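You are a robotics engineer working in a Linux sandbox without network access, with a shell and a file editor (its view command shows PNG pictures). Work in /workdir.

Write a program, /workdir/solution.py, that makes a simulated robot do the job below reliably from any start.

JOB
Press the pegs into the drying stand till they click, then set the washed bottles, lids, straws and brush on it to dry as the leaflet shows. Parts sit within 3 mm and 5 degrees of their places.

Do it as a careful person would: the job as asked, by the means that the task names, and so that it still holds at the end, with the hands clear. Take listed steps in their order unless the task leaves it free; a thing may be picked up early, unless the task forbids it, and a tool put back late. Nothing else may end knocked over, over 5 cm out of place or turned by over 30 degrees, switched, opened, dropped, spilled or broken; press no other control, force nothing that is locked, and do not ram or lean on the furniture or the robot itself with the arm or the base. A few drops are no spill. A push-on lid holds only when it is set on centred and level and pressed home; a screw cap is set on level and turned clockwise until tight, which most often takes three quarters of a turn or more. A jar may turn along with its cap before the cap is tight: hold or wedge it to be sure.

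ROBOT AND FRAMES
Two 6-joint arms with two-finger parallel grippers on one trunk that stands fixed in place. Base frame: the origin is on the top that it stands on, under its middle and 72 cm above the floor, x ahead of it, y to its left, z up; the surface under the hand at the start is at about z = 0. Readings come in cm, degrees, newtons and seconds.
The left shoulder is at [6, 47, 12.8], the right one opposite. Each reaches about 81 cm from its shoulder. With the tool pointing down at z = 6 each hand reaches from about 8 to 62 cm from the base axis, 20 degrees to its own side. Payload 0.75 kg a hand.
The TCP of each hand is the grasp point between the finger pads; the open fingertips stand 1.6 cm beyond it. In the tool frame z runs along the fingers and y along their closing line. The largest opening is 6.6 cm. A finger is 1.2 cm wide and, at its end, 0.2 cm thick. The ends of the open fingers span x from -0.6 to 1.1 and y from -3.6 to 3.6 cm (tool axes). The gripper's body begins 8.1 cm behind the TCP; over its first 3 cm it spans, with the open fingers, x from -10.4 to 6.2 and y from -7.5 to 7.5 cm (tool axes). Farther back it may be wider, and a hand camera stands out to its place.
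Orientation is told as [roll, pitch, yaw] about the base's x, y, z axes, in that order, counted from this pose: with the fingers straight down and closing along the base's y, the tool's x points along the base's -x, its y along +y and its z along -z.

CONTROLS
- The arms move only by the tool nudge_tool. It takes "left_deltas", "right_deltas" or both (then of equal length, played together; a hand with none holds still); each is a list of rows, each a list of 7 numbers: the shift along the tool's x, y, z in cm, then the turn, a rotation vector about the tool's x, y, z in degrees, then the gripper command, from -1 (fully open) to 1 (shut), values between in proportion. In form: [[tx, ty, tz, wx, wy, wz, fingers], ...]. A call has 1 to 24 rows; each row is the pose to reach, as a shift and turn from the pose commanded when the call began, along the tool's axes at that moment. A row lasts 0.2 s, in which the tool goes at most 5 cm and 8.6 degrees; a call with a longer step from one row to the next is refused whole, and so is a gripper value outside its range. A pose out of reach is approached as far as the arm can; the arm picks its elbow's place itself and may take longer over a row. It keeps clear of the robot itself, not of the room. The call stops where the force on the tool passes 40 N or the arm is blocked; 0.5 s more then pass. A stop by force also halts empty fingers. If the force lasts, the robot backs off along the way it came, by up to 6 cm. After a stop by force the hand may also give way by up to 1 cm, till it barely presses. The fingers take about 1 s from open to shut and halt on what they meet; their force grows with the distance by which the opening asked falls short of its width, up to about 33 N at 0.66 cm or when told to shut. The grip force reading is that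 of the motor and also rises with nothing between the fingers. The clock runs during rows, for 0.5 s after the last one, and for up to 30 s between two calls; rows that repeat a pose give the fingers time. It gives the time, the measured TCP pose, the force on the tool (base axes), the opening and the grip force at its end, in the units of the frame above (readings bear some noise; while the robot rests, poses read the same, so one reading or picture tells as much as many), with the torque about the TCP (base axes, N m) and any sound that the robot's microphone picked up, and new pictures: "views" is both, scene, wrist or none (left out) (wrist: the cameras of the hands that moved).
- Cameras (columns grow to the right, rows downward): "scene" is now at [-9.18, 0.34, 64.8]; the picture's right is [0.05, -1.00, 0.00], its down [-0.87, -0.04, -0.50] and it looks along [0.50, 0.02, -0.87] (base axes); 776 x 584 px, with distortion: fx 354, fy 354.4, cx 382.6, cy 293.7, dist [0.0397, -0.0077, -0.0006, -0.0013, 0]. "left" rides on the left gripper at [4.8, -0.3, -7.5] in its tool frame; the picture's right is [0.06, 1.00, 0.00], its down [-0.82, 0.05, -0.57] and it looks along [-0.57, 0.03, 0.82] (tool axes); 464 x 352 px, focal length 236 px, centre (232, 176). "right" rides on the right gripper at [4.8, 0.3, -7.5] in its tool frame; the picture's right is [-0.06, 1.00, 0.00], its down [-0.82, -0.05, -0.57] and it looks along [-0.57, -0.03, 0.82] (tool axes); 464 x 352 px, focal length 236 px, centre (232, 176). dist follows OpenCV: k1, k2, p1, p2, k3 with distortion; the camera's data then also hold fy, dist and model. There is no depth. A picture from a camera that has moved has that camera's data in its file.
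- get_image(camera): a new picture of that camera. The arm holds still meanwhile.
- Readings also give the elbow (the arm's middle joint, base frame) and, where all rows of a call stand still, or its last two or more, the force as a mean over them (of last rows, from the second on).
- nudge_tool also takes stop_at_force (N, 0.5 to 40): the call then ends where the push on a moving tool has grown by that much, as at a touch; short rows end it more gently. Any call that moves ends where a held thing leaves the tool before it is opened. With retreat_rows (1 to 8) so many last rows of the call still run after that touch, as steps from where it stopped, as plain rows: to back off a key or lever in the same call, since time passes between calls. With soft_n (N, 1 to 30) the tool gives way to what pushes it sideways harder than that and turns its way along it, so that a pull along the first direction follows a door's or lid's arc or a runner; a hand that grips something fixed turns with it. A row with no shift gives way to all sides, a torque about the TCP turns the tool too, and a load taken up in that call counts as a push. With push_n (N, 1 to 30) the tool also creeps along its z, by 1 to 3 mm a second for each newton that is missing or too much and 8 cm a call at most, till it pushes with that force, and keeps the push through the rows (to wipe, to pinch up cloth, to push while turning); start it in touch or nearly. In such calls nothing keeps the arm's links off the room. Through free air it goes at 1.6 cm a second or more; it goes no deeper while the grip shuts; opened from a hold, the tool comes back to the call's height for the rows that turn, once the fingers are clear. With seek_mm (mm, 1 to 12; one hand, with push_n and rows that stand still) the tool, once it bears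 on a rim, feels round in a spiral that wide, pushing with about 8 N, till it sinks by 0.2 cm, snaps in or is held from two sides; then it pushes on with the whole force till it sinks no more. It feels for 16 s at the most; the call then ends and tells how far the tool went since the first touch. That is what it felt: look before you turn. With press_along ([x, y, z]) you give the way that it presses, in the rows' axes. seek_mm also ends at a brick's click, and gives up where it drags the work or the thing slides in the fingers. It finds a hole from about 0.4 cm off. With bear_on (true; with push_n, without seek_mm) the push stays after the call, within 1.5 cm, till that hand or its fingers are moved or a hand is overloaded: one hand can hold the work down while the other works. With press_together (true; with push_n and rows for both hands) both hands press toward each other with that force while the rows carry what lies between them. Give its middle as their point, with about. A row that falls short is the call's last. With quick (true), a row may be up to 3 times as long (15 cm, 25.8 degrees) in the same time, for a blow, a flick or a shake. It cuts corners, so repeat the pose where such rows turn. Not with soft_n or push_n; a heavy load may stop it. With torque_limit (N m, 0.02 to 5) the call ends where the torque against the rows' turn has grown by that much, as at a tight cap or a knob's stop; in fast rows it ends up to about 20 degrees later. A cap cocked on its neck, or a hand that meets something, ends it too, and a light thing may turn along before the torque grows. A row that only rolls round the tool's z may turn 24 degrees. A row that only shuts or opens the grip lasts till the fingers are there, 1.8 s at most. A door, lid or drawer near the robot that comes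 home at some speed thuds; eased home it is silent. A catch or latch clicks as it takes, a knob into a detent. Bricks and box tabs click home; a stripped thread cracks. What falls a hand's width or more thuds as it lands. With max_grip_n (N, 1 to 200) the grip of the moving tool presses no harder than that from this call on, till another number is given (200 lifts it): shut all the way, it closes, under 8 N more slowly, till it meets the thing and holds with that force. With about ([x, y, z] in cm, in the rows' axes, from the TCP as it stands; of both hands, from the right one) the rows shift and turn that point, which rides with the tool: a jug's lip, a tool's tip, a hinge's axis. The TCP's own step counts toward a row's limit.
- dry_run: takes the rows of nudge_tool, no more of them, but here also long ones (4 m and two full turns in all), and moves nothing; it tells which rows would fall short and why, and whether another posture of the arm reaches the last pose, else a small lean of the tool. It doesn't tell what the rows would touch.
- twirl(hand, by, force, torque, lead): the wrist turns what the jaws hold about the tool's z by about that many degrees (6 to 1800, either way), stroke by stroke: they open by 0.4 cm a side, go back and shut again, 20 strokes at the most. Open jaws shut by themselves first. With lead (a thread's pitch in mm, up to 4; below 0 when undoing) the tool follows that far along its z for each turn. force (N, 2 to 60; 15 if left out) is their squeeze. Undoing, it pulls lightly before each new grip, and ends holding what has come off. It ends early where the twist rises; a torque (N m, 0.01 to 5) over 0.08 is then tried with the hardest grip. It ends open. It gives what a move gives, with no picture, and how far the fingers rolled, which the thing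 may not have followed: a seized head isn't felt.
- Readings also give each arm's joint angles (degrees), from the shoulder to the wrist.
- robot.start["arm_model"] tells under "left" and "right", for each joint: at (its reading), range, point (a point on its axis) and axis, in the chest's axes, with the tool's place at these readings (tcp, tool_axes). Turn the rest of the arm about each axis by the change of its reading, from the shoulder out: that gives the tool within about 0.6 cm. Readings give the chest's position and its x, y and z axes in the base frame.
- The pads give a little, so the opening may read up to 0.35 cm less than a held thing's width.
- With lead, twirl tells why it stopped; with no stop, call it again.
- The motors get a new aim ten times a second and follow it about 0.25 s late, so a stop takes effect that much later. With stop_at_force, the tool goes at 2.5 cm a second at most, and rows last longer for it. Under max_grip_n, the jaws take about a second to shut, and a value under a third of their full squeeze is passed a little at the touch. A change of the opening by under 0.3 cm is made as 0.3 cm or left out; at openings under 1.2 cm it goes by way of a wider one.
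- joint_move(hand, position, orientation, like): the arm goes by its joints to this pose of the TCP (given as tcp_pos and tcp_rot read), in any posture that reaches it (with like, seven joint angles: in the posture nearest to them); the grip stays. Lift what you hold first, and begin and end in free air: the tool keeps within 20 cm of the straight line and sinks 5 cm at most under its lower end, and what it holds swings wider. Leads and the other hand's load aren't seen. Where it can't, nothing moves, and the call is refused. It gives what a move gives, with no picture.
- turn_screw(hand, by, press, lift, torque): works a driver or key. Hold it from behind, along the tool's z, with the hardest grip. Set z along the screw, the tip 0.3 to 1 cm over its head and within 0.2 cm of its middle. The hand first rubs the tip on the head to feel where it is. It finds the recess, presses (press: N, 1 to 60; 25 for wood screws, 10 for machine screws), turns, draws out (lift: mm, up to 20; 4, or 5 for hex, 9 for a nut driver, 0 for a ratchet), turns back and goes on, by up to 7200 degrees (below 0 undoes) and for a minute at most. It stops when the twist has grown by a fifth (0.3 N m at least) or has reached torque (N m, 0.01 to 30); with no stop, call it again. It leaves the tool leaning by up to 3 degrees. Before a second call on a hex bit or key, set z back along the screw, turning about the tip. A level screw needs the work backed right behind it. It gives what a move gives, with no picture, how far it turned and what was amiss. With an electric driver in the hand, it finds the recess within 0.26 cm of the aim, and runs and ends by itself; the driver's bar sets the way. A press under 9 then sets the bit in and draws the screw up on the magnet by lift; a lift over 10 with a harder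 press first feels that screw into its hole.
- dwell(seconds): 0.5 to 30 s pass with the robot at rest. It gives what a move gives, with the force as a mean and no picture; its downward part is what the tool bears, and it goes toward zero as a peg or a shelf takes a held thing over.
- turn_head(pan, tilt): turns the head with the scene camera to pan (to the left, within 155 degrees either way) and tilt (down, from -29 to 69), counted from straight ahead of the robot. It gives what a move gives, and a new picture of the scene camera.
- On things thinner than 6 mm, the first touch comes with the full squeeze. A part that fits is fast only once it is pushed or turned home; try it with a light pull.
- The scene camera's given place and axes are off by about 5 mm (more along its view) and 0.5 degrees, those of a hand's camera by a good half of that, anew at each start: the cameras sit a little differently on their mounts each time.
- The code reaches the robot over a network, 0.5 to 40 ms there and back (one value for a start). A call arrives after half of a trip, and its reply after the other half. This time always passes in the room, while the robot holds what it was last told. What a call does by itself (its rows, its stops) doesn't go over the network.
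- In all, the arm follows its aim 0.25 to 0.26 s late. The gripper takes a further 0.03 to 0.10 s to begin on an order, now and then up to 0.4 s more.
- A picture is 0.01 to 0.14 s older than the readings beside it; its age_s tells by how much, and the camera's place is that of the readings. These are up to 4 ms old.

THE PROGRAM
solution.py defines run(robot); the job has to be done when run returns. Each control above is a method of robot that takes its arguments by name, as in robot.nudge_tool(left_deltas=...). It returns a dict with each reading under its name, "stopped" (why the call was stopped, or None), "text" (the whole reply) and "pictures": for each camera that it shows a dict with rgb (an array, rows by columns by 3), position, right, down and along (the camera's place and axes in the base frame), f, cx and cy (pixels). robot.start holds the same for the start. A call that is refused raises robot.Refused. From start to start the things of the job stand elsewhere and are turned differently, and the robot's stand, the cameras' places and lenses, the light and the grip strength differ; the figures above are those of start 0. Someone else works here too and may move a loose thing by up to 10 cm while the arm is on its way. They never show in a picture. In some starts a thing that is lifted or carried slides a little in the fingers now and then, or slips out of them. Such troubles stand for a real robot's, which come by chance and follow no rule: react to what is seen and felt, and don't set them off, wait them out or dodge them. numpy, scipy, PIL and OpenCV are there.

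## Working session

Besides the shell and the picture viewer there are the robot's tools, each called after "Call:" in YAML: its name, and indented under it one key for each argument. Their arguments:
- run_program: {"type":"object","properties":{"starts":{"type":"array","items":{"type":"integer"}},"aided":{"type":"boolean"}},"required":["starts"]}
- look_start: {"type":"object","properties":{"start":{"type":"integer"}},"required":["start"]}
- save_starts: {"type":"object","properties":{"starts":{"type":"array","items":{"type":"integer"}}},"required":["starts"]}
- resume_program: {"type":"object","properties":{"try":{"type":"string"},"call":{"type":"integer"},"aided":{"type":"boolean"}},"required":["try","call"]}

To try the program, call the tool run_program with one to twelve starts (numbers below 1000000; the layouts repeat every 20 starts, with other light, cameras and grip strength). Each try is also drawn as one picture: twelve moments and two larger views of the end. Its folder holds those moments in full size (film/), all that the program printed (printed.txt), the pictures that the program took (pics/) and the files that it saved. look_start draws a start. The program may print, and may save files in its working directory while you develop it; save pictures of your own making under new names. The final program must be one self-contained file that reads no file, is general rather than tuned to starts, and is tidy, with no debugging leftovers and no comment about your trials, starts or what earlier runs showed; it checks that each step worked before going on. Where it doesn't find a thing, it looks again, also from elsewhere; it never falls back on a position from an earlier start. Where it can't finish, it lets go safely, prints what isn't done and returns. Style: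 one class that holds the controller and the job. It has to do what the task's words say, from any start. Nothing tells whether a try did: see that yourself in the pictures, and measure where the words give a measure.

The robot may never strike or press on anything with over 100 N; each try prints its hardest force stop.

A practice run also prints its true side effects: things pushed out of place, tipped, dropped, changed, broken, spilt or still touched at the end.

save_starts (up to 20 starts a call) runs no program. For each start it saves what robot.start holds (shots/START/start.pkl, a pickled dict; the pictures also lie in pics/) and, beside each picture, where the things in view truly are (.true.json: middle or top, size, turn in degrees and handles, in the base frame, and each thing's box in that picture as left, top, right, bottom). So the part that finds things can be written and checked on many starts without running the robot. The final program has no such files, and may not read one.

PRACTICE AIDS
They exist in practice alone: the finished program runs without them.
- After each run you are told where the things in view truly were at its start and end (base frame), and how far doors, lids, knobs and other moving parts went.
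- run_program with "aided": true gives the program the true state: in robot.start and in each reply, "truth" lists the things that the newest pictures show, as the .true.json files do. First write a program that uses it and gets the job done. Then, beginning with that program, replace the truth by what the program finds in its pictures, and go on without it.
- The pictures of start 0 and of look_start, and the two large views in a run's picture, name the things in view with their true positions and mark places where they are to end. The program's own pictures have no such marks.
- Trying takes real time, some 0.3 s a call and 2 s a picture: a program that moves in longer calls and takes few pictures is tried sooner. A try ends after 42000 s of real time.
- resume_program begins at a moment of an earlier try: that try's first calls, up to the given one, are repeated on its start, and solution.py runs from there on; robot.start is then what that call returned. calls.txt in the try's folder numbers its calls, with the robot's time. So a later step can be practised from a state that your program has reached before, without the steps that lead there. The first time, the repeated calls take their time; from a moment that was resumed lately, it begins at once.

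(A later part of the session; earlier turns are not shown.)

Call:
run_program:
  starts: [0,5,14]
  aided: true

```text
start 0: the program ran to its end; ended at 545 s after 280 calls; force stops 0; side effects: none; picture: runs/017_start0/film.png
truly, at the start (base frame, cm): drying stand base middle [24.2, 2.9, 2.4], turned -98.0 degrees; teal open bottle middle [39.7, 25.5, 7.4], turned -1.0 degrees; teal bottle lid middle [32.0, 33.9, 2.1], turned -1.0 degrees; thick straw middle [20.2, 34.0, 1.8], turned -1.0 degrees; orange open bottle middle [40.0, 41.9, 7.4], turned -1.0 degrees; orange bottle lid middle [31.9, 25.7, 2.1], turned -1.0 degrees; thick straw middle [23.4, 34.0, 1.8], turned -1.0 degrees; red open bottle middle [39.8, 33.7, 7.4], turned -1.0 degrees; red bottle lid middle [32.2, 42.1, 2.1], turned -1.0 degrees; thick straw middle [26.6, 33.9, 1.8], turned -1.0 degrees; small brush middle [21.5, -31.6, 2.5], turned 86.0 degrees; tall peg middle [38.2, -25.1, 6.6], turned -3.0 degrees; mushroom peg middle [29.7, -24.7, 3.7], turned -3.0 degrees; tall peg middle [37.8, -32.6, 6.6], turned -3.0 degrees; mushroom peg middle [29.3, -32.1, 3.7], turned -3.0 degrees; tall peg middle [37.4, -40.1, 6.6], turned -3.0 degrees
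truly, at the end (base frame, cm): drying stand base middle [24.0, 2.7, 2.4], turned -98.0 degrees; teal open bottle middle [39.7, 25.5, 7.4], turned -1.0 degrees; teal bottle lid middle [32.0, 33.9, 2.1], turned -1.0 degrees; thick straw middle [20.2, 34.0, 1.8], turned -1.0 degrees; orange open bottle middle [40.0, 41.9, 7.4], turned -1.0 degrees; orange bottle lid middle [31.9, 25.7, 2.1], turned -1.0 degrees; thick straw middle [23.4, 34.0, 1.8], turned -1.0 degrees; red open bottle middle [39.8, 33.7, 7.4], turned -1.0 degrees; red bottle lid middle [32.2, 42.1, 2.1], turned -1.0 degrees; thick straw middle [26.6, 33.9, 1.8], turned -1.0 degrees; small brush middle [21.5, -31.7, 2.5], turned 31.0 degrees; tall peg middle [29.8, 12.8, 7.0], turned 113.0 degrees; mushroom peg middle [21.3, 14.0, 4.1], turned 116.0 degrees; tall peg middle [28.6, 4.5, 7.0], turned 73.0 degrees; mushroom peg middle [20.1, 5.7, 4.1], turned 124.0 degrees; tall peg middle [27.5, -3.8, 7.0], turned 70.0 degrees
[280 545s] FREE mushroom peg [-0.    0.02 -0.1 ] 0.8 stand [24.49  2.46] TRUE [-2.43 -4.28  4.1 ] tilt 0
[280 545s] END real 580s

start 5: the program ran to its end; ended at 571 s after 298 calls; force stops 0; side effects: none; picture: runs/017_start5/film.png
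truly, at the start (base frame, cm): drying stand base middle [26.2, -0.1, 2.4], turned -86.0 degrees; teal open bottle middle [39.0, 25.4, 7.4], turned -4.0 degrees; teal bottle lid middle [31.9, 34.1, 2.1], turned -4.0 degrees; thick straw middle [20.0, 35.1, 1.8], turned -4.0 degrees; orange open bottle middle [40.3, 41.7, 7.4], turned -4.0 degrees; orange bottle lid middle [31.2, 26.0, 2.1], turned -4.0 degrees; thick straw middle [23.2, 34.8, 1.8], turned -4.0 degrees; red open bottle middle [39.6, 33.6, 7.4], turned -4.0 degrees; red bottle lid middle [32.5, 42.3, 2.1], turned -4.0 degrees; thick straw middle [26.4, 34.6, 1.8], turned -4.0 degrees; small brush middle [21.5, -37.7, 2.5], turned 98.0 degrees; tall peg middle [36.5, -27.9, 6.6], turned 9.0 degrees; mushroom peg middle [28.1, -29.2, 3.7], turned 9.0 degrees; tall peg middle [37.6, -35.3, 6.6], turned 9.0 degrees; mushroom peg middle [29.2, -36.7, 3.7], turned 9.0 degrees; tall peg middle [38.8, -42.7, 6.6], turned 9.0 degrees
truly, at the end (base frame, cm): drying stand base middle [26.1, -0.1, 2.4], turned -85.0 degrees; teal open bottle middle [39.0, 25.4, 7.4], turned -4.0 degrees; teal bottle lid middle [31.9, 34.1, 2.1], turned -4.0 degrees; thick straw middle [20.0, 35.1, 1.8], turned -4.0 degrees; orange open bottle middle [40.3, 41.7, 7.4], turned -4.0 degrees; orange bottle lid middle [31.2, 26.0, 2.1], turned -4.0 degrees; thick straw middle [23.2, 34.8, 1.8], turned -4.0 degrees; red open bottle middle [39.6, 33.6, 7.4], turned -4.0 degrees; red bottle lid middle [32.5, 42.3, 2.1], turned -4.0 degrees; thick straw middle [26.4, 34.6, 1.8], turned -4.0 degrees; small brush middle [21.3, -37.8, 2.5], turned 37.0 degrees; tall peg middle [29.5, 11.0, 7.1], turned 168.0 degrees; mushroom peg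 middle [20.9, 10.3, 4.1], turned -59.0 degrees; tall peg middle [30.2, 2.7, 7.0], turned -168.0 degrees; mushroom peg middle [21.6, 2.0, 4.1], turned -85.0 degrees; tall peg middle [30.9, -5.7, 7.0], turned 35.0 degrees
[298 571s] FREE mushroom peg [ 0.02  0.05 -0.09] 1.1 stand [25.59 -0.1 ] TRUE [-2.48 -4.3   4.1 ] tilt 0
[298 571s] END real 602s

start 14: the program ran to its end; ended at 557 s after 280 calls; force stops 0; side effects: none; picture: runs/017_start14/film.png
truly, at the start (base frame, cm): drying stand base middle [24.7, 1.4, 2.4], turned -92.0 degrees; teal open bottle middle [39.2, 25.6, 7.4], turned -1.0 degrees; teal bottle lid middle [31.5, 33.9, 2.1], turned -1.0 degrees; thick straw middle [19.6, 34.1, 1.8], turned -1.0 degrees; orange open bottle middle [39.4, 42.0, 7.4], turned -1.0 degrees; orange bottle lid middle [31.4, 25.7, 2.1], turned -1.0 degrees; thick straw middle [22.8, 34.1, 1.8], turned -1.0 degrees; red open bottle middle [39.3, 33.8, 7.4], turned -1.0 degrees; red bottle lid middle [31.6, 42.1, 2.1], turned -1.0 degrees; thick straw middle [26.0, 34.0, 1.8], turned -1.0 degrees; small brush middle [20.3, -36.1, 2.5], turned 108.0 degrees; tall peg middle [33.4, -23.9, 6.6], turned 19.0 degrees; mushroom peg middle [25.3, -26.6, 3.7], turned 19.0 degrees; tall peg middle [35.8, -31.0, 6.6], turned 19.0 degrees; mushroom peg middle [27.7, -33.7, 3.7], turned 19.0 degrees; tall peg middle [38.2, -38.1, 6.6], turned 19.0 degrees
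truly, at the end (base frame, cm): drying stand base middle [24.7, 1.4, 2.4], turned -92.0 degrees; teal open bottle middle [39.2, 25.6, 7.4], turned -1.0 degrees; teal bottle lid middle [31.5, 33.9, 2.1], turned -1.0 degrees; thick straw middle [19.6, 34.1, 1.8], turned -1.0 degrees; orange open bottle middle [39.4, 42.0, 7.4], turned -1.0 degrees; orange bottle lid middle [31.4, 25.7, 2.1], turned -1.0 degrees; thick straw middle [22.8, 34.1, 1.8], turned -1.0 degrees; red open bottle middle [39.3, 33.8, 7.4], turned -1.0 degrees; red bottle lid middle [31.6, 42.1, 2.1], turned -1.0 degrees; thick straw middle [26.0, 34.0, 1.8], turned -1.0 degrees; small brush middle [20.2, -36.2, 2.5], turned 49.0 degrees; tall peg middle [29.3, 12.0, 7.1], turned 111.0 degrees; mushroom peg middle [20.7, 12.3, 4.1], turned 145.0 degrees; tall peg middle [29.1, 3.6, 7.0], turned 98.0 degrees; mushroom peg middle [20.5, 3.9, 4.2], turned 150.0 degrees; tall peg middle [28.9, -4.7, 7.0], turned 92.0 degrees
[280 557s] FREE mushroom peg [ 0.02  0.01 -0.06] 1.0 stand [24.62  1.14] TRUE [-2.35 -4.28  4.2 ] tilt 1
[280 557s] END real 591s
```

```bash
cd /workdir; for s in 0 5 14; do grep -E "FREE|snap|wrong \[\(|Error|^the|stopped" runs/017_start$s/log.txt | cut -c1-130 | head -48; done
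```

```text
   [55] TEXT ['heard: snap']
[63 148s] FREE tall peg [-0.09  0.06 -0.06] 0.5 stand [24.59  2.74] TRUE [-10.81   4.34   7.  ] tilt 0
[93 198s] FREE tall peg [-0.02  0.04  0.68] 0.2 stand [24.65  2.71] TRUE [-2.32  4.32  7.7 ] tilt 0
[99 216s] FREE tall peg [-0.03  0.06  0.67] 0.2 stand [24.65  2.74] TRUE [-2.32  4.32  7.7 ] tilt 0
   [106] TEXT ['heard: snap']
[110 233s] FREE tall peg [-0.03 -0.04  0.62] 0.3 stand [24.66  2.75] TRUE [-2.32  4.32  7.  ] tilt 0
[128 269s] FREE tall peg [-0.01  0.04 -0.04] 0.2 stand [24.65  2.74] TRUE [-2.42  4.3   7.  ] tilt 0
   [153] TEXT ['heard: snap']
[159 331s] FREE tall peg [-0.01  0.05 -0.03] 0.8 stand [24.57  2.74] TRUE [5.99 4.39 7.  ] tilt 0
   [190] TEXT ['heard: snap']
[198 401s] FREE mushroom peg [-0.08  0.04 -0.07] 0.2 stand [24.51  2.66] TRUE [-10.81  -4.25   4.1 ] tilt 0
[227 450s] FREE mushroom peg [-0.05  0.03  0.51] 0.1 stand [24.53  2.53] TRUE [-2.43 -4.28  4.7 ] tilt 0
[233 461s] FREE mushroom peg [-0.02  0.03  0.5 ] 0.1 stand [24.54  2.53] TRUE [-2.43 -4.28  4.7 ] tilt 0
   [240] TEXT ['heard: snap']
[244 478s]   obs [('mushroom peg', 0.0, 0.0), ('stand', 359.0, 0.88)] wrong [('mushroom peg', 12)]
[244 478s] FREE mushroom peg [-0.02  0.05 -0.12] 0.3 stand [24.51  2.52] TRUE [-2.43 -4.28  4.1 ] tilt 0
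   [272] TEXT ['heard: snap']
[280 545s] FREE mushroom peg [-0.    0.02 -0.1 ] 0.8 stand [24.49  2.46] TRUE [-2.43 -4.28  4.1 ] tilt 0
   [57] TEXT ['heard: snap']
[65 156s] FREE tall peg [-0.04  0.02  0.03] 0.6 stand [25.64 -0.09] TRUE [-10.83   4.27   7.1 ] tilt 1
[94 209s] FREE tall peg [-0.01  0.01  0.59] 1.1 stand [25.62 -0.07] TRUE [-2.4   4.38  7.6 ] tilt 1
[101 231s] FREE tall peg [0.   0.03 0.59] 1.0 stand [25.64 -0.06] TRUE [-2.4   4.38  7.6 ] tilt 1
   [108] TEXT ['heard: snap']
[112 248s] FREE tall peg [ 0.04 -0.06  0.54] 1.6 stand [25.64 -0.06] TRUE [-2.3   4.37  7.  ] tilt 2
[132 286s] FREE tall peg [ 0.02  0.03 -0.01] 0.3 stand [25.6  -0.07] TRUE [-2.33  4.32  7.  ] tilt 0
   [157] TEXT ['heard: snap']
[165 341s] FREE tall peg [ 0.01  0.02 -0.01] 1.0 stand [25.56 -0.03] TRUE [6.   4.29 7.  ] tilt 1
   [193] TEXT ['heard: snap']
[199 398s] FREE mushroom peg [-0.04  0.04 -0.05] 0.8 stand [25.57 -0.04] TRUE [-10.71  -4.18   4.1 ] tilt 1
[230 456s] FREE mushroom peg [0.   0.01 0.57] 0.8 stand [25.59 -0.09] TRUE [-2.48 -4.3   4.7 ] tilt 1
[236 469s] FREE mushroom peg [0.   0.01 0.55] 0.7 stand [25.59 -0.07] TRUE [-2.48 -4.3   4.7 ] tilt 1
   [244] TEXT ['heard: snap']
[248 486s] FREE mushroom peg [ 0.15 -0.    0.48] 0.6 stand [25.59 -0.08] TRUE [-2.48 -4.3   4.1 ] tilt 2
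[267 517s] FREE mushroom peg [-0.01  0.01 -0.06] 0.2 stand [25.57 -0.11] TRUE [-2.48 -4.3   4.1 ] tilt 0
   [292] TEXT ['heard: snap']
[298 571s] FREE mushroom peg [ 0.02  0.05 -0.09] 1.1 stand [25.59 -0.1 ] TRUE [-2.48 -4.3   4.1 ] tilt 0
   [60] TEXT ['heard: snap']
[68 156s] FREE tall peg [-0.04  0.05  0.04] 0.2 stand [24.56  1.14] TRUE [-10.85   4.22   7.1 ] tilt 0
[98 217s] FREE tall peg [-0.02  0.06  0.61] 0.3 stand [24.6   1.13] TRUE [-2.35  4.32  7.7 ] tilt 0
[105 236s] FREE tall peg [-0.01  0.03  0.62] 0.2 stand [24.6   1.17] TRUE [-2.35  4.32  7.7 ] tilt 0
   [112] TEXT ['heard: snap']
[116 252s] FREE tall peg [ 0.01 -0.03  0.57] 0.3 stand [24.6   1.18] TRUE [-2.35  4.32  7.  ] tilt 0
[134 287s] FREE tall peg [-0.    0.02 -0.02] 0.3 stand [24.61  1.14] TRUE [-2.35  4.32  7.  ] tilt 0
   [159] TEXT ['heard: snap']
[167 351s] FREE tall peg [0.   0.04 0.  ] 1.0 stand [24.61  1.19] TRUE [5.95 4.41 7.  ] tilt 1
   [193] TEXT ['heard: snap']
[201 413s] FREE mushroom peg [-0.08  0.03 -0.06] 0.6 stand [24.63  1.16] TRUE [-10.75  -4.38   4.1 ] tilt 0
[230 463s] FREE mushroom peg [-0.02  0.02  0.56] 0.3 stand [24.62  1.15] TRUE [-2.35 -4.28  4.7 ] tilt 1
[236 475s] FREE mushroom peg [-0.02  0.02  0.55] 0.1 stand [24.62  1.14] TRUE [-2.35 -4.28  4.7 ] tilt 1
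   [242] TEXT ['heard: snap']
[246 491s]   obs [('mushroom peg', 0.0, 0.0), ('stand', 329.0, 0.88)] wrong [('mushroom peg', 12)]
[246 491s] FREE mushroom peg [-0.03  0.02 -0.03] 1.3 stand [24.61  1.15] TRUE [-2.25 -4.28  4.2 ] tilt 1
   [272] TEXT ['heard: snap']
[280 557s] FREE mushroom peg [ 0.02  0.01 -0.06] 1.0 stand [24.62  1.14] TRUE [-2.35 -4.28  4.2 ] tilt 1
```

```bash
cd /workdir; ls; wc -l p*.py job.py
```

```text
__pycache__
build.sh
cal0.pkl
cal1.pkl
calib.py
calib2.py
dbg.py
dev.py
devrun.py
geo.py
job.py
kin.py
mont.py
p1_base.py
p2_vision.py
p3_job.py
p4_act.py
pics
rows.pkl
runs
shapes.py
shots
show.py
solution.py
start0
t1.py
t10.py
t11.py
t12.py
t13.py
t2.py
t3.py
t4.py
t5.py
t6.py
t7.py
t8.py
t9.py
v
view.py
vis.py
zoom.py
   236 p1_base.py
   332 p2_vision.py
   380 p3_job.py
   560 p4_act.py
  1508 job.py
  3016 total
```

```bash
cd /workdir; cat p1_base.py
```

```text
"""Assembles the drying stand and loads it as its leaflet shows.

One Kalman filter holds the errors of the arms and cameras and the pose of every part; it is fed by fitting the
parts' outlines to the pictures. Grips and paths are planned on that estimate, and every step is checked against new
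pictures and readings. Lengths are in cm and angles in degrees; poses are 4 x 4 matrices.
"""
from contextlib import suppress
from types import SimpleNamespace as Record

import cv2
import numpy as np

X, Y, Z = np.eye(3)


# ---------------------------------------------------------------- poses

def turn(axis, degrees):
    """Rotations about the coordinate axis 0, 1 or 2."""
    c, s = np.cos(np.radians(degrees)), np.sin(np.radians(degrees))
    i, j = (axis + 1) % 3, (axis + 2) % 3
    R = np.zeros(np.shape(c) + (3, 3))
    R[..., axis, axis], R[..., i, i], R[..., j, j], R[..., j, i], R[..., i, j] = 1, c, c, s, -s
    return R


def pose(R=np.eye(3), t=np.zeros(3)):
    T = np.zeros(np.broadcast(np.asarray(R)[..., 0, 0], np.asarray(t)[..., 0]).shape + (4, 4))
    T[..., :3, :3], T[..., :3, 3], T[..., 3, 3] = R, t, 1
    return T


def invert(T):
    R = T[..., :3, :3].swapaxes(-1, -2)
    return pose(R, -(R @ T[..., :3, 3:])[..., 0])


def carry(T, points):
    """Points (n, 3) moved by one or many poses."""
    return points @ T[..., :3, :3].swapaxes(-1, -2) + T[..., None, :3, 3]


def adjoint(T):
    """Takes a small shift and turn (radians) along the axes of T to the frame that T is given in."""
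    R = T[:3, :3]
    return np.block([[R, np.cross(T[:3, 3], R.T).T], [np.zeros((3, 3)), R]])


def rotation_vector(R):
    return np.degrees(cv2.Rodrigues(np.ascontiguousarray(R))[0].ravel())


def pointing(azimuth, tilt):
    """The rotation whose z leans from upright by tilt toward azimuth and whose y stays level."""
    return turn(2, azimuth) @ turn(1, tilt)


def length(v):
    return np.linalg.norm(v, axis=-1)


def angle_between(a, b):
    return np.degrees(np.arctan2(length(np.cross(a, b)), (a * b).sum(-1)))


# ---------------------------------------------------------------- arms

SIDE = {'left': -1, 'right': 1}
TOOL_DOWN = np.diag([-1., 1., -1.])
UPPER_ARM, FOREARM, HAND = np.array([5.955, 0., 30.]), 30., 19.98
JOINT_LOW = np.array([-100., -60., 22., -172., 12., -172.])  # the wrist is always bent the same way
JOINT_HIGH = np.array([120., 67., 170., 172., 123., 172.])
STIFFNESS = np.array([330., 230., 230., 46., 150., 25.])  # N m per radian
FULL_OPENING = 6.6
FINGERTIP = np.array([.7, 0., 1.6])  # where the shut fingers press when they lean

# The arm as balls (x, y, z, radius) in the tool frame; a finger's y counts from its pad.
FINGER_BALLS = np.array([(.25 + side * spread, y, z, r) for side in (-1, 1) for spread, y, z, r in (
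    (.3, .15, 1.3, .3), (.4, .3, .65, .35), (.5, .4, 0, .45), (.65, .5, -.8, .55), (.8, .65, -1.8, .7),
    (1.1, .85, -3.1, .9), (1.4, 1.1, -4.6, 1.2))] + [(.25, 1.2, -6.2, 1.7)])
HAND_BALLS = np.array([(.2, y, -8.1, 1.9) for y in np.linspace(-6.2, 6.2, 7)] + [
    (5.2, 0, -7.9, 1.3), (-4.7, 0, -11.7, 1.8), (-8.2, 0, -11.4, 2.9),
    (-.7, 0, -11, 3.3), (0, 0, -15, 3.3), (0, 0, -19.5, 3.6)])
LINK_STEPS = np.linspace(.14, 1, 7)[:, None]
BALL_RADII = np.r_[FINGER_BALLS[:, 3], FINGER_BALLS[:, 3], HAND_BALLS[:, 3], np.full(2 * len(LINK_STEPS), 3.6)]
IS_FINGER = np.arange(len(BALL_RADII)) < 2 * len(FINGER_BALLS)


def forward(hand, q):
    """Tool pose, elbow, wrist and joint axes in the shoulder's frame for joint angles (..., 6)."""
    side = SIDE[hand]
    upper = turn(2, side * q[..., 0]) @ turn(1, q[..., 1])
    fore = upper @ turn(1, q[..., 2]) @ turn(2, side * q[..., 3])
    R = fore @ turn(1, q[..., 4]) @ turn(2, side * q[..., 5])
    elbow = upper @ UPPER_ARM
    wrist = elbow + FOREARM * fore[..., 2]
    axes = [side * Z, upper[..., 1], upper[..., 1], side * fore[..., 2], fore[..., 1], side * R[..., 2]]
    return Record(tool=pose(R, wrist + HAND * R[..., 2]), elbow=elbow, wrist=wrist, axes=axes)


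def joint_twists(chain):
    """The motion of the tool, as a twist about the shoulder, per radian of each joint."""
    points = [np.zeros(3), np.zeros(3), chain.elbow, chain.wrist, chain.wrist, chain.wrist]
    return np.c_[np.cross(points, chain.axes), chain.axes].T


def inverse(hand, T):
    """Joint angles for tool poses in the shoulder's frame; NaN where a pose is out of reach."""
    side, upper = SIDE[hand], length(UPPER_ARM)
    wrist = T[..., :3, 3] - HAND * T[..., :3, 2]
    waist = np.degrees(np.arctan2(wrist[..., 1], wrist[..., 0]))
    cosine = (length(wrist) ** 2 - upper ** 2 - FOREARM ** 2) / (2 * upper * FOREARM)
    bend = np.arccos(np.where(abs(cosine) < 1, cosine, np.nan))
    lean = np.arctan2(length(wrist[..., :2]), wrist[..., 2])
    lean = lean - np.arctan2(FOREARM * np.sin(bend), upper + FOREARM * np.cos(bend))
    crook = np.arctan2(UPPER_ARM[0], UPPER_ARM[2])
    M = pointing(waist, np.degrees(lean + bend)).swapaxes(-1, -2) @ T[..., :3, :3]
    return np.degrees(np.stack([
        side * np.radians(waist), lean - crook, bend + crook, side * np.arctan2(M[..., 1, 2], M[..., 0, 2]),
        np.arccos(M[..., 2, 2].clip(-1, 1)), side * np.arctan2(M[..., 2, 1], -M[..., 2, 0])], -1))


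def arm_balls(chain, opening):
    """Middles of the balls that stand for the arm, in the shoulder's frame."""
    finger = FINGER_BALLS[:, :3] + Y * opening / 2
    hand = carry(chain.tool, np.vstack([finger, finger * [1, -1, 1], HAND_BALLS[:, :3]]))
    elbow, wrist = chain.elbow[..., None, :], chain.wrist[..., None, :]
    return np.concatenate([hand, wrist + (elbow - wrist) * LINK_STEPS, elbow * (1 - LINK_STEPS)], -2)


def dead_zone(hand, q):
    """Middle and half width of the band in which each joint may rest off its aim, from weight and friction."""
    chain = forward(hand, q)
    outward = turn(2, SIDE[hand] * q[..., 0])[..., 0]
    grip = chain.wrist + 8 * chain.tool[..., :3, 2]
    load = .098 * ((.7 * chain.elbow + .3 * chain.wrist + .8 * grip) * outward).sum(-1)[..., None]
    shoulder = np.eye(6)[1]
    return [0, .17, .43, 0, .12, 0] + .19 * load * shoulder, [.17, .42, .43, .14, .23, .17] + .11 * abs(load) * shoulder


def subdivide(hand, path, step, twist):
    """A joint path with points put in, so that the tool goes at most step cm and twist degrees between two."""
    points = []
    for a, b in zip(path, path[1:]):
        tools = forward(hand, np.linspace(a, b, 9)).tool
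        hops = invert(tools[:-1]) @ tools[1:]
        angles = np.degrees(np.arccos(((np.trace(hops, axis1=1, axis2=2) - 2) / 2).clip(-1, 1)))
        count = max(8 * length(hops[:, :3, 3]).max() / step, max(8 * angles.max(), abs(b - a).max()) / twist)
        points.append(np.linspace(a, b, int(count) + 2)[1:])
    return np.vstack(points)


# ---------------------------------------------------------------- parts

NONE, GREEN, TEAL, ORANGE, RED, BLUE, WHITE, DARK, PALE, GREY, BRISTLES = range(11)
COLOUR_NAMES = {TEAL: 'teal', ORANGE: 'orange', RED: 'red'}
STAND_HALF, STAND_RIM, STAND_FLOOR, SOCKET_TOP = np.array([15.5, 8.5]), 1.95, .65, 2.2
BACK_ROW, FRONT_ROW = ([(x, y) for x in (-10.8, -2.4, 6.)] for y in (4.3, -4.3))
SMALL_TUBES, BIG_TUBE = [(12.4, y) for y in (.8, -2.6, -6.)], (12.4, 5.4)
SMALL_TUBE_TOP, BIG_TUBE_TOP = 3.78, 4.8


def solid(profile, colours, at=(0., 0.)):
    """A solid of revolution from its profile (height, radius) and the colour of each strip between two points."""
    h, r = np.array(profile, float).T
    dh, dr = np.diff(h), np.diff(r)
    dh = np.where(abs(dh) < 1e-3, 1e-3, dh)
    slant = np.hypot(dh, dr)
    return Record(h=h, r=r, dh=dh, dr=dr, slant=slant, colour=np.broadcast_to(colours, dh.shape),
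                  at=np.array([*at, 0.]))


def tube(at, radius, top, bore, chamfer, colour):
    profile = [(STAND_FLOOR, 0), (STAND_FLOOR, radius), (top, radius), (top, bore + chamfer), (top - chamfer, bore),
               (STAND_FLOOR + .05, bore), (STAND_FLOOR + .05, 0)]
    return solid(profile, [colour] * 4 + [DARK] * 2, at)


def part(name, colour, profile, hull, rests, grips, leans, squeeze, extras=()):
    """A kind of part, with its origin at the end that goes onto the stand.

    hull: cylinders (from, to, radius) that enclose it; rests: tilts at which it can lie or stand; grips: heights at
    which to take it, the best first; leans: angles between fingers and axis, the best first; squeeze: grip force.
    """
    shape = solid(profile, colour)
    return Record(name=name, colour=colour, solids=[shape, *extras], hull=np.array(hull, float), rests=rests,
                  grips=grips, leans=leans, squeeze=squeeze, top=shape.h.max(), anchor=Z * shape.h.max() / 2)


STAND = Record(
    name='stand', colour=GREEN, rests=[0], anchor=np.array([*BIG_TUBE, 3.]),
    solids=[tube(at, 1., SOCKET_TOP, .51, .18, GREY) for at in BACK_ROW + FRONT_ROW]
    + [tube(at, .87, SMALL_TUBE_TOP, .42, .2, GREEN) for at in SMALL_TUBES]
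    + [tube(BIG_TUBE, 1.17, BIG_TUBE_TOP, .64, .21, GREEN)])
TALL_PEG = part(
    'tall peg', GREEN,
    [(1.2, 0), (1.2, 2), (1.56, 2), (1.56, 1.36), (2, 1.36), (3.2, .48), (11.9, .48), (12, .38), (12, 0)],
    hull=[(0, 1.2, .5), (1.2, 1.6, 2), (1.6, 2.8, 1.4), (2.8, 12, .5)], rests=[0, 98, 40],
    grips=[5, 6.5, 8, 10], leans=[35, 45, 25, 55, 65, -35, -50], squeeze=33)
MUSHROOM_PEG = part(
    'mushroom peg', GREEN,
    [(1.2, 0), (1.2, .98), (1.55, .98), (1.55, .49), (5.22, .49), (5.22, 1.53), (6.15, 1.53), (6.15, 0)],
    hull=[(0, 5.2, .5), (1.2, 1.6, 1), (5.2, 6.2, 1.55)], rests=[0, 82, 180],
    grips=[5.7], leans=[25, 35, 45, 55, 65, 125, 145, -30, -45], squeeze=33)
BOTTLES = [part(
    f'{COLOUR_NAMES[colour]} bottle', colour,
    [(0, 0), (0, 1.77), (1.92, 1.77), (3.45, 2.54), (13.8, 2.54), (13.95, 2.39), (13.95, 0)],
    hull=[(0, 2.5, 1.9), (2.5, 14, 2.56)], rests=[180, 90, 0],
    grips=[9.5, 11.5, 7.5, 5.5], leans=[55, 65, 45, 35, -125, -115, -135, -45, 135], squeeze=20)
    for colour in (TEAL, ORANGE, RED)]
LIDS = [part(
    f'{COLOUR_NAMES[colour]} lid', colour,
    [(0, 0), (0, 2.2), (2.04, 2.2), (2.16, 2.08), (2.16, .6), (3.14, .6), (3.24, .5), (3.24, 0)],
    hull=[(0, 2.16, 2.22), (2.16, 3.24, .6)], rests=[0, 146, 90, 180],
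    grips=[1.4, 1.], leans=[30, 40, 20, 50, 60, 10, -20, -35, -125, -145, 135], squeeze=15)
    for colour in (TEAL, ORANGE, RED)]
BRUSH = part(
    'brush', BLUE, [(0, 0), (0, .33), (.25, .58), (12.6, .58), (12.85, .33), (12.85, 0)],
    hull=[(0, 13, .6), (13, 18.6, 1.5)], rests=[86, 94],
    grips=[8.5, 9.5, 7.5], leans=[55, 65, 50, -45, -55, 35], squeeze=25,
    extras=[solid([(13.2, 0), (13.2, 1.4), (18.4, 1.4), (18.4, 0)], BRISTLES)])
STRAW = part(
    'straw', WHITE, [(0, 0), (0, .4), (13.9, .4), (13.9, 0)], hull=[(0, 13.9, .42)], rests=[90],
    grips=[8.5, 10, 7], leans=[55, 65, 50, -45, -55, 35], squeeze=12)


def resting_height(kind, tilt):
    """How high a part's origin is when the part rests on a level top at this tilt."""
    c, s = np.cos(np.radians(tilt)), np.sin(np.radians(tilt))
    return -(kind.hull[:, :2] * c - kind.hull[:, 2:] * s).min()


def grip_pose(height, lean, depth):
    """The tool in a part's frame, with the part's axis this deep beyond the TCP."""
    return pose(turn(1, -lean) @ TOOL_DOWN, Z * height) @ pose(t=[-.3, 0, -depth])
```

```bash
cd /workdir; cat p2_vision.py
```

```text
# ---------------------------------------------------------------- pictures

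# For each colour: a mix of red, green and blue that falls off at the edge of such a thing.
MIX = {GREEN: (-.5, 1, -.5), TEAL: (-1, .5, .5), ORANGE: (.55, 0, -1), RED: (.6, -1.1, .5), BLUE: (-.5, -.5, 1),
       WHITE: (.1, .3, .6), DARK: (-.3, -.5, -.2), PALE: (-.65, 0, 1)}
# Middle and half width of the hue, and the least saturation.
HUES = {GREEN: (92, 34, .33), TEAL: (176, 22, .3), ORANGE: (26, 13, .66), RED: (356, 16, .42), BLUE: (220, 18, .42)}
# Of two colours that meet, the one of higher rank is searched for.
RANK = np.array([0, 3, 3, 2, 3, 3, 1, 4, 0, 0, 0])
CORNERS = np.array([[x, y, z] for x in (-1, 1) for y in (-1, 1) for z in (0, 1)], float)
# The edges of a finger that its camera sees, as (x, y from the pad, z), and a point inside the finger.
FINGER_EDGES = np.array([[(-.18, 0, 1.6), (-.87, 0, -2.5)], [(.83, 0, 1.6), (-.18, 0, 1.6)],
                         [(.83, .13, 1.6), (1.52, 1.21, -1.5)]])
FINGER_INSIDE = np.array([.5, .5, 0])


def develop(picture, node):
    """A picture without lens distortion, as maps of how much each pixel is like each colour."""
    f, c = np.array([picture['f'], picture.get('fy', picture['f'])]), np.array([picture['cx'], picture['cy']])
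    rgb = picture['rgb']
    if 'dist' in picture:
        rgb = cv2.undistort(rgb, np.array([[f[0], 0, c[0]], [0, f[1], c[1]], Z]), np.array(picture['dist'], float))
    smooth = cv2.GaussianBlur(rgb.astype(np.float32), (0, 0), .6)
    hue, saturation, value = cv2.split(cv2.cvtColor(smooth, cv2.COLOR_RGB2HSV))
    like = {}
    for colour, (middle, half, least) in HUES.items():
        like[colour] = (((half - abs((hue - middle + 180) % 360 - 180)) / 6 + .5).clip(0, 1)
                        * ((saturation - least) / .12 + .5).clip(0, 1) * ((value * saturation - 10) / 8).clip(0, 1))
    like[PALE] = like[WHITE] = ((.34 - saturation) / .12 + .5).clip(0, 1) * ((value - 50) / 20).clip(0, 1)
    return Record(node=node, f=f, c=c, size=np.array(rgb.shape[1::-1]), rgb=rgb, like=like, value=value,
                  level={colour: smooth @ np.float32(mix) for colour, mix in MIX.items()},
                  black=np.float32((value < 62) & (saturation < .4)),
                  wood=np.float32((abs(hue - 33) < 14) & (abs(saturation - .48) < .17)))


def sample(image, uv):
    flat = uv.reshape(len(uv), -1, 2).astype(np.float32)
    return cv2.remap(image, flat, None, cv2.INTER_LINEAR, borderMode=cv2.BORDER_REPLICATE).reshape(uv.shape[:-1])


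def project(view, points):
    """Pixels and depths of points."""
    local = (points - view.t) @ view.R
    return local[..., :2] / np.maximum(local[..., 2:], .5) * view.f + view.c, local[..., 2]


def in_frame(view, points):
    uv, depth = project(view, points)
    return (depth > 2) & ((uv > 4) & (uv < view.size - 5)).all(-1)


def rays(view, uv):
    return np.c_[(uv - view.c) / view.f, np.ones(len(uv))] @ view.R.T


def on_level(view, uv, height):
    direction = rays(view, uv)
    return view.t + direction * (height - view.t[2]) / np.minimum(direction[:, 2:], -1e-3)


def stage(view, kind, T, owner=None):
    """The solids of a thing at the pose T that may show in a view, each with its box in the picture."""
    staged = []
    for shape in kind.solids:
        frame, width = T @ pose(t=shape.at), shape.r.max()
        uv, depth = project(view, carry(frame, CORNERS * [width, width, np.ptp(shape.h)] + Z * shape.h.min()))
        if depth.max() > 1 and (uv.max(0) > -40).all() and (uv.min(0) < view.size + 40).all():
            staged.append(Record(shape=shape, frame=frame, eye=(view.t - frame[:3, 3]) @ frame[:3, :3], owner=owner,
                                 low=uv.min(0), high=uv.max(0), scale=view.f[0] / max(depth.mean(), 4)))
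    return staged


def cast(view, uv, staged):
    """Depth and colour of the nearest staged solid at each pixel."""
    directions, depth, colour = rays(view, uv), np.full(len(uv), 1e3), np.zeros(len(uv), int)
    for item in staged:
        inside = np.flatnonzero(((uv >= item.low) & (uv <= item.high)).all(1))
        if not len(inside):
            continue
        shape, eye, d = item.shape, item.eye, directions[inside] @ item.frame[:3, :3]
        start, slope = shape.h[:-1], shape.dr / shape.dh
        radius = shape.r[:-1] + slope * (eye[2] - start)
        a = (d[:, :2] ** 2).sum(1)[:, None] - (slope * d[:, 2:]) ** 2
        b = (d[:, :2] @ eye[:2])[:, None] - slope * radius * d[:, 2:]
        square = b * b - a * (eye[:2] @ eye[:2] - radius ** 2)
        root = np.sqrt(square.clip(0))
        t = np.stack([-b - root, -b + root]) / np.where(abs(a) < 1e-12, 1e-12, a)
        along = (eye[2] + t * d[:, 2:] - start) / shape.dh
        t = np.where((square > 0) & (t > .5) & (along >= 0) & (along <= 1), t, 1e3).min(0)
        nearer = t.min(1) < depth[inside]
        depth[inside[nearer]], colour[inside[nearer]] = t.min(1)[nearer], shape.colour[t.argmin(1)[nearer]]
    return depth, colour


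def outline(item, gap):
    """Points and tangents on the rims and flanks where a staged solid may show an edge."""
    shape, eye = item.shape, item.eye
    away, toward = np.hypot(eye[0], eye[1]) + 1e-9, np.arctan2(eye[1], eye[0])
    swing = shape.dh * away
    facing = -shape.dr * (eye[2] - shape.h[:-1]) - shape.dh * shape.r[:-1]
    points, tangents = [np.zeros((0, 3))], [np.zeros((0, 3))]
    for i in np.flatnonzero(shape.r > .05):
        count = int(np.clip(2 * np.pi * shape.r[i] * item.scale / gap, 10, 48))
        angle = (np.arange(count) + .5) * 2 * np.pi / count
        below, above = (swing[k] * np.cos(angle) + facing[k] > 0 for k in (i - 1, i))
        angle = angle[(below | above) if shape.colour[i - 1] != shape.colour[i] else below != above] + toward
        c, s = np.cos(angle), np.sin(angle)
        points.append(np.c_[shape.r[i] * c, shape.r[i] * s, 0 * c + shape.h[i]])
        tangents.append(np.c_[-s, c, 0 * c])
    for k in np.flatnonzero(abs(facing) < abs(swing)):
        count = int(min(shape.slant[k] * item.scale / gap + .5, 32))
        share = (np.arange(count)[:, None] + .5) / max(count, 1)
        for angle in toward + np.arccos(-facing[k] / swing[k]) * np.array([1, -1]):
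            radial = X * np.cos(angle) + Y * np.sin(angle)
            along = radial * shape.dr[k] + Z * shape.dh[k]
            points.append(radial * shape.r[k] + Z * shape.h[k] + share * along)
            tangents.append(np.tile(along, (count, 1)))
    return carry(item.frame, np.vstack(points)), np.vstack(tangents) @ item.frame[:3, :3].T


def picture_normals(view, points, tangents):
    normals = (np.cross(tangents, points - view.t) @ view.R)[:, :2]
    return normals / (length(normals)[:, None] + 1e-12)


def select(edges, keep):
    return Record(**{name: values[keep] for name, values in vars(edges).items()})


def join(groups):
    return Record(**{name: np.concatenate([vars(edges)[name] for edges in groups]) for name in vars(groups[0])})


def solid_edges(view, staged, owners, gap=4.):
    """Visible points where a colour of the owners' solids ends, with outward normals in the picture."""
    points, tangents, owner = [np.zeros((0, 3))], [np.zeros((0, 3))], []
    for item in staged:
        if item.owner in owners:
            on, along = outline(item, gap)
            points.append(on)
            tangents.append(along)
            owner += [item.owner] * len(on)
    points, tangents = np.vstack(points), np.vstack(tangents)
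    normals, (uv, depth) = picture_normals(view, points, tangents), project(view, points)
    probes = np.vstack([uv + step * normals for step in (-.1, .1, -1.6, 1.6)])
    nearest, colours = (values.reshape(4, len(uv)) for values in cast(view, probes, staged))
    flip = RANK[colours[1]] > RANK[colours[0]]
    inner, outer, far_inner, far_outer = np.where(flip, colours[[1, 0, 3, 2]], colours)
    keep = (in_frame(view, points) & (inner != outer) & (RANK[inner] > 0) & (far_inner == inner) & (far_outer != inner)
            & (abs(nearest[:2].min(0) - depth) < .45) & (colours != BRISTLES).all(0))
    normals = np.where(flip[:, None], -normals, normals)
    return select(Record(points=points, normals=normals, colour=inner, owner=np.array(owner, int)), keep)


def line_edges(view, lines, inside, colour, owner, count):
    """Edge points along straight lines (n, 2, 3), with their normals turned away from a point inside."""
    along = lines[:, 1:] - lines[:, :1]
    points = (lines[:, :1] + np.linspace(.06, .94, count)[:, None] * along).reshape(-1, 3)
    normals = picture_normals(view, points, np.repeat(along[:, 0], count, 0))
    outward = project(view, points)[0] - project(view, points + .01 * (inside - points))[0]
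    normals = normals * np.sign((outward * normals).sum(1))[:, None]
    edges = Record(points=points, normals=normals, colour=np.full(len(points), colour), owner=np.full(len(points), owner))
    return select(edges, in_frame(view, points))


def rim_edges(view, T, owner):
    """The outline of the stand's base: its foot on the sides that face the camera, its rim on the others."""
    corners = np.array([(1, 1), (1, -1), (-1, -1), (-1, 1), (1, 1)]) * STAND_HALF
    eye, lines = carry(invert(T), view.t[None])[0], []
    for a, b in zip(corners, corners[1:]):
        height = 0 if (eye[:2] - a) @ (a + b) > 0 else STAND_RIM
        lines.append(carry(T, np.array([[*a, height], [*b, height]])))
    return line_edges(view, np.array(lines), T[:3, 3] + Z * STAND_FLOOR, PALE, owner, 18)


def finger_edges(view, tool, opening, owner):
    groups = []
    for mirror in ([1, 1, 1], [1, -1, 1]):
        lines, inside = (carry(tool, (p + Y * opening / 2) * mirror) for p in (FINGER_EDGES, FINGER_INSIDE[None]))
        groups.append(line_edges(view, lines, inside, DARK, owner, 14))
    return join(groups)


def behind_balls(eye, points, middles, radii):
    """Which points a ball hides from the eye; the eye's own housing does not count."""
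    distance, middles = length(points - eye), middles - eye
    along = (points - eye) / distance[:, None] @ middles.T
    nearest = np.minimum(along.clip(0), distance[:, None])
    gap = length(middles) ** 2 - 2 * nearest * along + nearest ** 2
    return ((gap < radii ** 2) & (length(middles) > radii + .8)).any(1)


def contrast(view, uv, edges, inset):
    """How much each edge point, tried at the pixels uv (tries, points, 2), looks like such an edge: up to 1."""
    score = np.zeros(uv.shape[:-1])
    for colour in np.unique(edges.colour):
        chosen = edges.colour == colour
        step = edges.normals[chosen] * inset * (2 if colour == PALE else 1)
        inner, outer = uv[:, chosen] - step, uv[:, chosen] + step
        if colour in (WHITE, DARK):
            ratio = np.log((sample(view.value, inner) + 10) / (sample(view.value, outer) + 10))
            found = -ratio / .5 if colour == DARK else (ratio / .25).clip(-1, 1) * sample(view.like[WHITE], inner)
        else:
            found = sample(view.like[colour], inner) - sample(view.like[colour], outer)
        score[:, chosen] = found.clip(-.3, 1)
    return score


def find_edges(view, edges, reach):
    """Pixels along each normal to the best edge within reach, and whether there is one."""
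    uv = project(view, edges.points)[0]
    offset, found = np.zeros(len(uv)), np.zeros(len(uv), bool)
    for colour in np.unique(edges.colour):
        chosen = np.flatnonzero(edges.colour == colour)
        normals, limit = edges.normals[chosen, None], reach[chosen, None]
        steps = np.arange(-np.ceil(limit.max()) - 3, np.ceil(limit.max()) + 3.1, .5)
        line, aside = uv[chosen, None] + steps[:, None] * normals, normals[..., ::-1] * [.6, -.6]
        level, value, like = ((sample(image, line + aside) + sample(image, line - aside)) / 2 for image in (
            view.level[colour], view.value, view.like.get(colour, view.value)))
        fall, at = level[:, :-4] - level[:, 4:], steps[4:-4]
        brighter = value[:, 1:-7] / value[:, 7:-1].clip(1)
        if colour == DARK:
            gate = ((.75 - brighter) / .15).clip(0, 1)
        else:
            gate = np.maximum(like[:, 1:-7], like[:, :-8])
            gate *= ((brighter - 1.06) / .1).clip(0, 1) if colour == WHITE else 1 - .8 * like[:, 8:]
            if colour != PALE:
                drop = (level[:, 1:-7] - level[:, 8:]) / (abs(level[:, 1:-7]) + 5)
                gate *= (drop / (.15 if colour == WHITE else .5)).clip(0, 1)
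        middle = fall[:, 2:-2]
        peak = (middle >= fall[:, 1:-3]) & (middle >= fall[:, 3:-1]) & (middle > 2.5) & (gate > .35) & (abs(at) <= limit)
        score = peak * np.sqrt(middle.clip(0)) * gate * np.exp(-(at / limit) ** 2)
        best, rows = score.argmax(1), np.arange(len(chosen))
        before, top, after = (fall[rows, best + k] for k in (0, 2, 4))
        offset[chosen] = at[best] + ((before - after) / np.minimum(2 * (before + after - 2 * top), -1e-6)).clip(-.5, .5)
        found[chosen] = score[rows, best] > 0
    return offset, found


def pixel_motion(view, points):
    """How the pixels of points move (points, 2, 6) with a twist of the points."""
    local = (points - view.t) @ view.R
    slope = np.concatenate([np.tile(np.eye(2), (len(local), 1, 1)), -local[:, :2, None] / local[:, 2:, None]], 2)
    slope = slope * view.f[:, None] / local[:, 2:, None] @ view.R.T
    return np.concatenate([slope, np.cross(points[:, None], slope)], 2)


def kind_edges(view, kind, T, gap):
    """The edges that a lone thing of this kind would show at the pose T."""
    edges = solid_edges(view, stage(view, kind, T, 0), [0], gap)
    if kind is STAND:
        return join([select(edges, edges.colour == GREEN), rim_edges(view, T, 0)])
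    return edges


def match(view, kind, pixels):
    """For each way that a kind can rest: how well it fits with its anchor on the best of these pixels."""
    results = []
    for tilt in kind.rests:
        reach = 30 if kind is STAND else kind.top * abs(np.sin(np.radians(tilt)))
        for azimuth in np.linspace(0, 180 if kind is STRAW else 360, int(min(5 * reach + 1, 72)), endpoint=False):
            R = pointing(azimuth, tilt)
            anchor = R @ kind.anchor
            spots = on_level(view, pixels, anchor[2] + (0 if kind is STAND else resting_height(kind, tilt) + .5)) - anchor
            middle = spots.mean(0)
            edges = kind_edges(view, kind, pose(R, middle), 6)
            if len(edges.points) < 10:
                continue
            uv = project(view, edges.points + (spots - middle)[:, None])[0]
            score = contrast(view, uv, edges, 2.5 if kind is STRAW else 2).mean(1)
            if kind is STRAW:  # a bright line that goes on beyond the straw's ends is a rim
                flanks = select(edges, abs((edges.points - middle) @ R[:, 2] - kind.top / 2) > kind.top / 2 - 2.5)
                beyond = flanks.points + np.sign((flanks.points - middle - anchor) @ R[:, 2])[:, None] * 3 * R[:, 2]
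                if len(beyond):
                    uv = project(view, beyond + (spots - middle)[:, None])[0]
                    score -= .7 * contrast(view, uv, flanks, 2.5).clip(0).mean(1)
            for best in np.argsort(-score)[:2]:
                results.append(Record(score=score[best], pose=pose(R, spots[best]), size=len(edges.points),
                                      usual=tilt == kind.rests[0]))
    return results


def roughness(view, points):
    """How speckled the picture is round these points."""
    speckle = abs(np.log(view.value + 10) - cv2.GaussianBlur(np.log(view.value + 10), (0, 0), 1.5))
    return np.median(sample(speckle, project(view, points)[0][None]))


# ---------------------------------------------------------------- the room

SHOULDERS = {hand: np.array([6., -47. * side, 12.8]) for hand, side in SIDE.items()}
TABLE_LOW, TABLE_HIGH = np.array([-7., -56.]), np.array([66., 65.])
LEAFLET_CORNER, LEAFLET_TOP = np.array([44., 20.]), 33.  # the hands keep out of the table's far left corner
TABLE_GRID = np.array([(x, y, 0.) for x in range(-4, 62) for y in range(-42, 42)])
RIM_HEIGHT = 1.9  # of the trays and the stand; only fingers go lower
# The robot's own fixed parts as cylinders (one end, other end, radius).
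ROBOT_FRAME = [((1, 0, 0), (1, 0, 3), 5.5), ((1, 0, 0), (-12, 0, 64), 3.5)] + [
    ((6, y, 0), (6, y, top), radius) for y in (47, -47) for top, radius in ((2, 11.5), (9, 7.5))]


def cylinder_gaps(points, cylinders):
    """Distance of points (..., 3) from the nearest cylinder (middle, axis, half length, radius, rounding)."""
    middle, axis, (half, radius, rounding) = cylinders[:, :3], cylinders[:, 3:6], cylinders[:, 6:].T
    along = points @ axis.T - (middle * axis).sum(1)
    square = (points ** 2).sum(-1)[..., None] - 2 * points @ middle.T + (middle ** 2).sum(1)
    across, along = np.sqrt((square - along ** 2).clip(0)) - radius, abs(along) - half
    return (np.hypot(across.clip(0), along.clip(0)) + np.maximum(across, along).clip(None, 0) - rounding).min(-1)


def cylinder(a, b, radius):
    a, b = np.array(a, float), np.array(b, float)
    return [*(a + b) / 2, *(b - a) / length(b - a), length(b - a) / 2, radius, 0]


def surface_balls(kind):
    """Small balls (x, y, z, radius) that stand for a carried part."""
    balls = []
    for low, high, radius in kind.hull:
        ring = turn(2, np.arange(0, 360, 45))[:, :2, 0] * (radius - .4) if radius > .7 else [(0, 0)]
        for z in np.linspace(low + .2, high - .2, int((high - low) / (2 if radius > .7 else 1)) + 2):
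            balls += [(x, y, z, min(radius, .55)) for x, y in ring]
    return np.array(balls)


def posture_cost(q):
    """Infinite outside the joint ranges, and higher near their ends and near a straight elbow or wrist."""
    room = np.minimum(q - JOINT_LOW, JOINT_HIGH - q)
    cost = (np.exp(-np.nan_to_num(room).clip(0) / [4, 4, 9, 6, 10, 6]) * [2, 2, 12, 2, 4, 2]).sum(-1)
    cost += (q[..., 3] / 100) ** 2 + (q[..., 5] / 200) ** 2
    return np.where((room > 0).all(-1), cost, np.inf)
```

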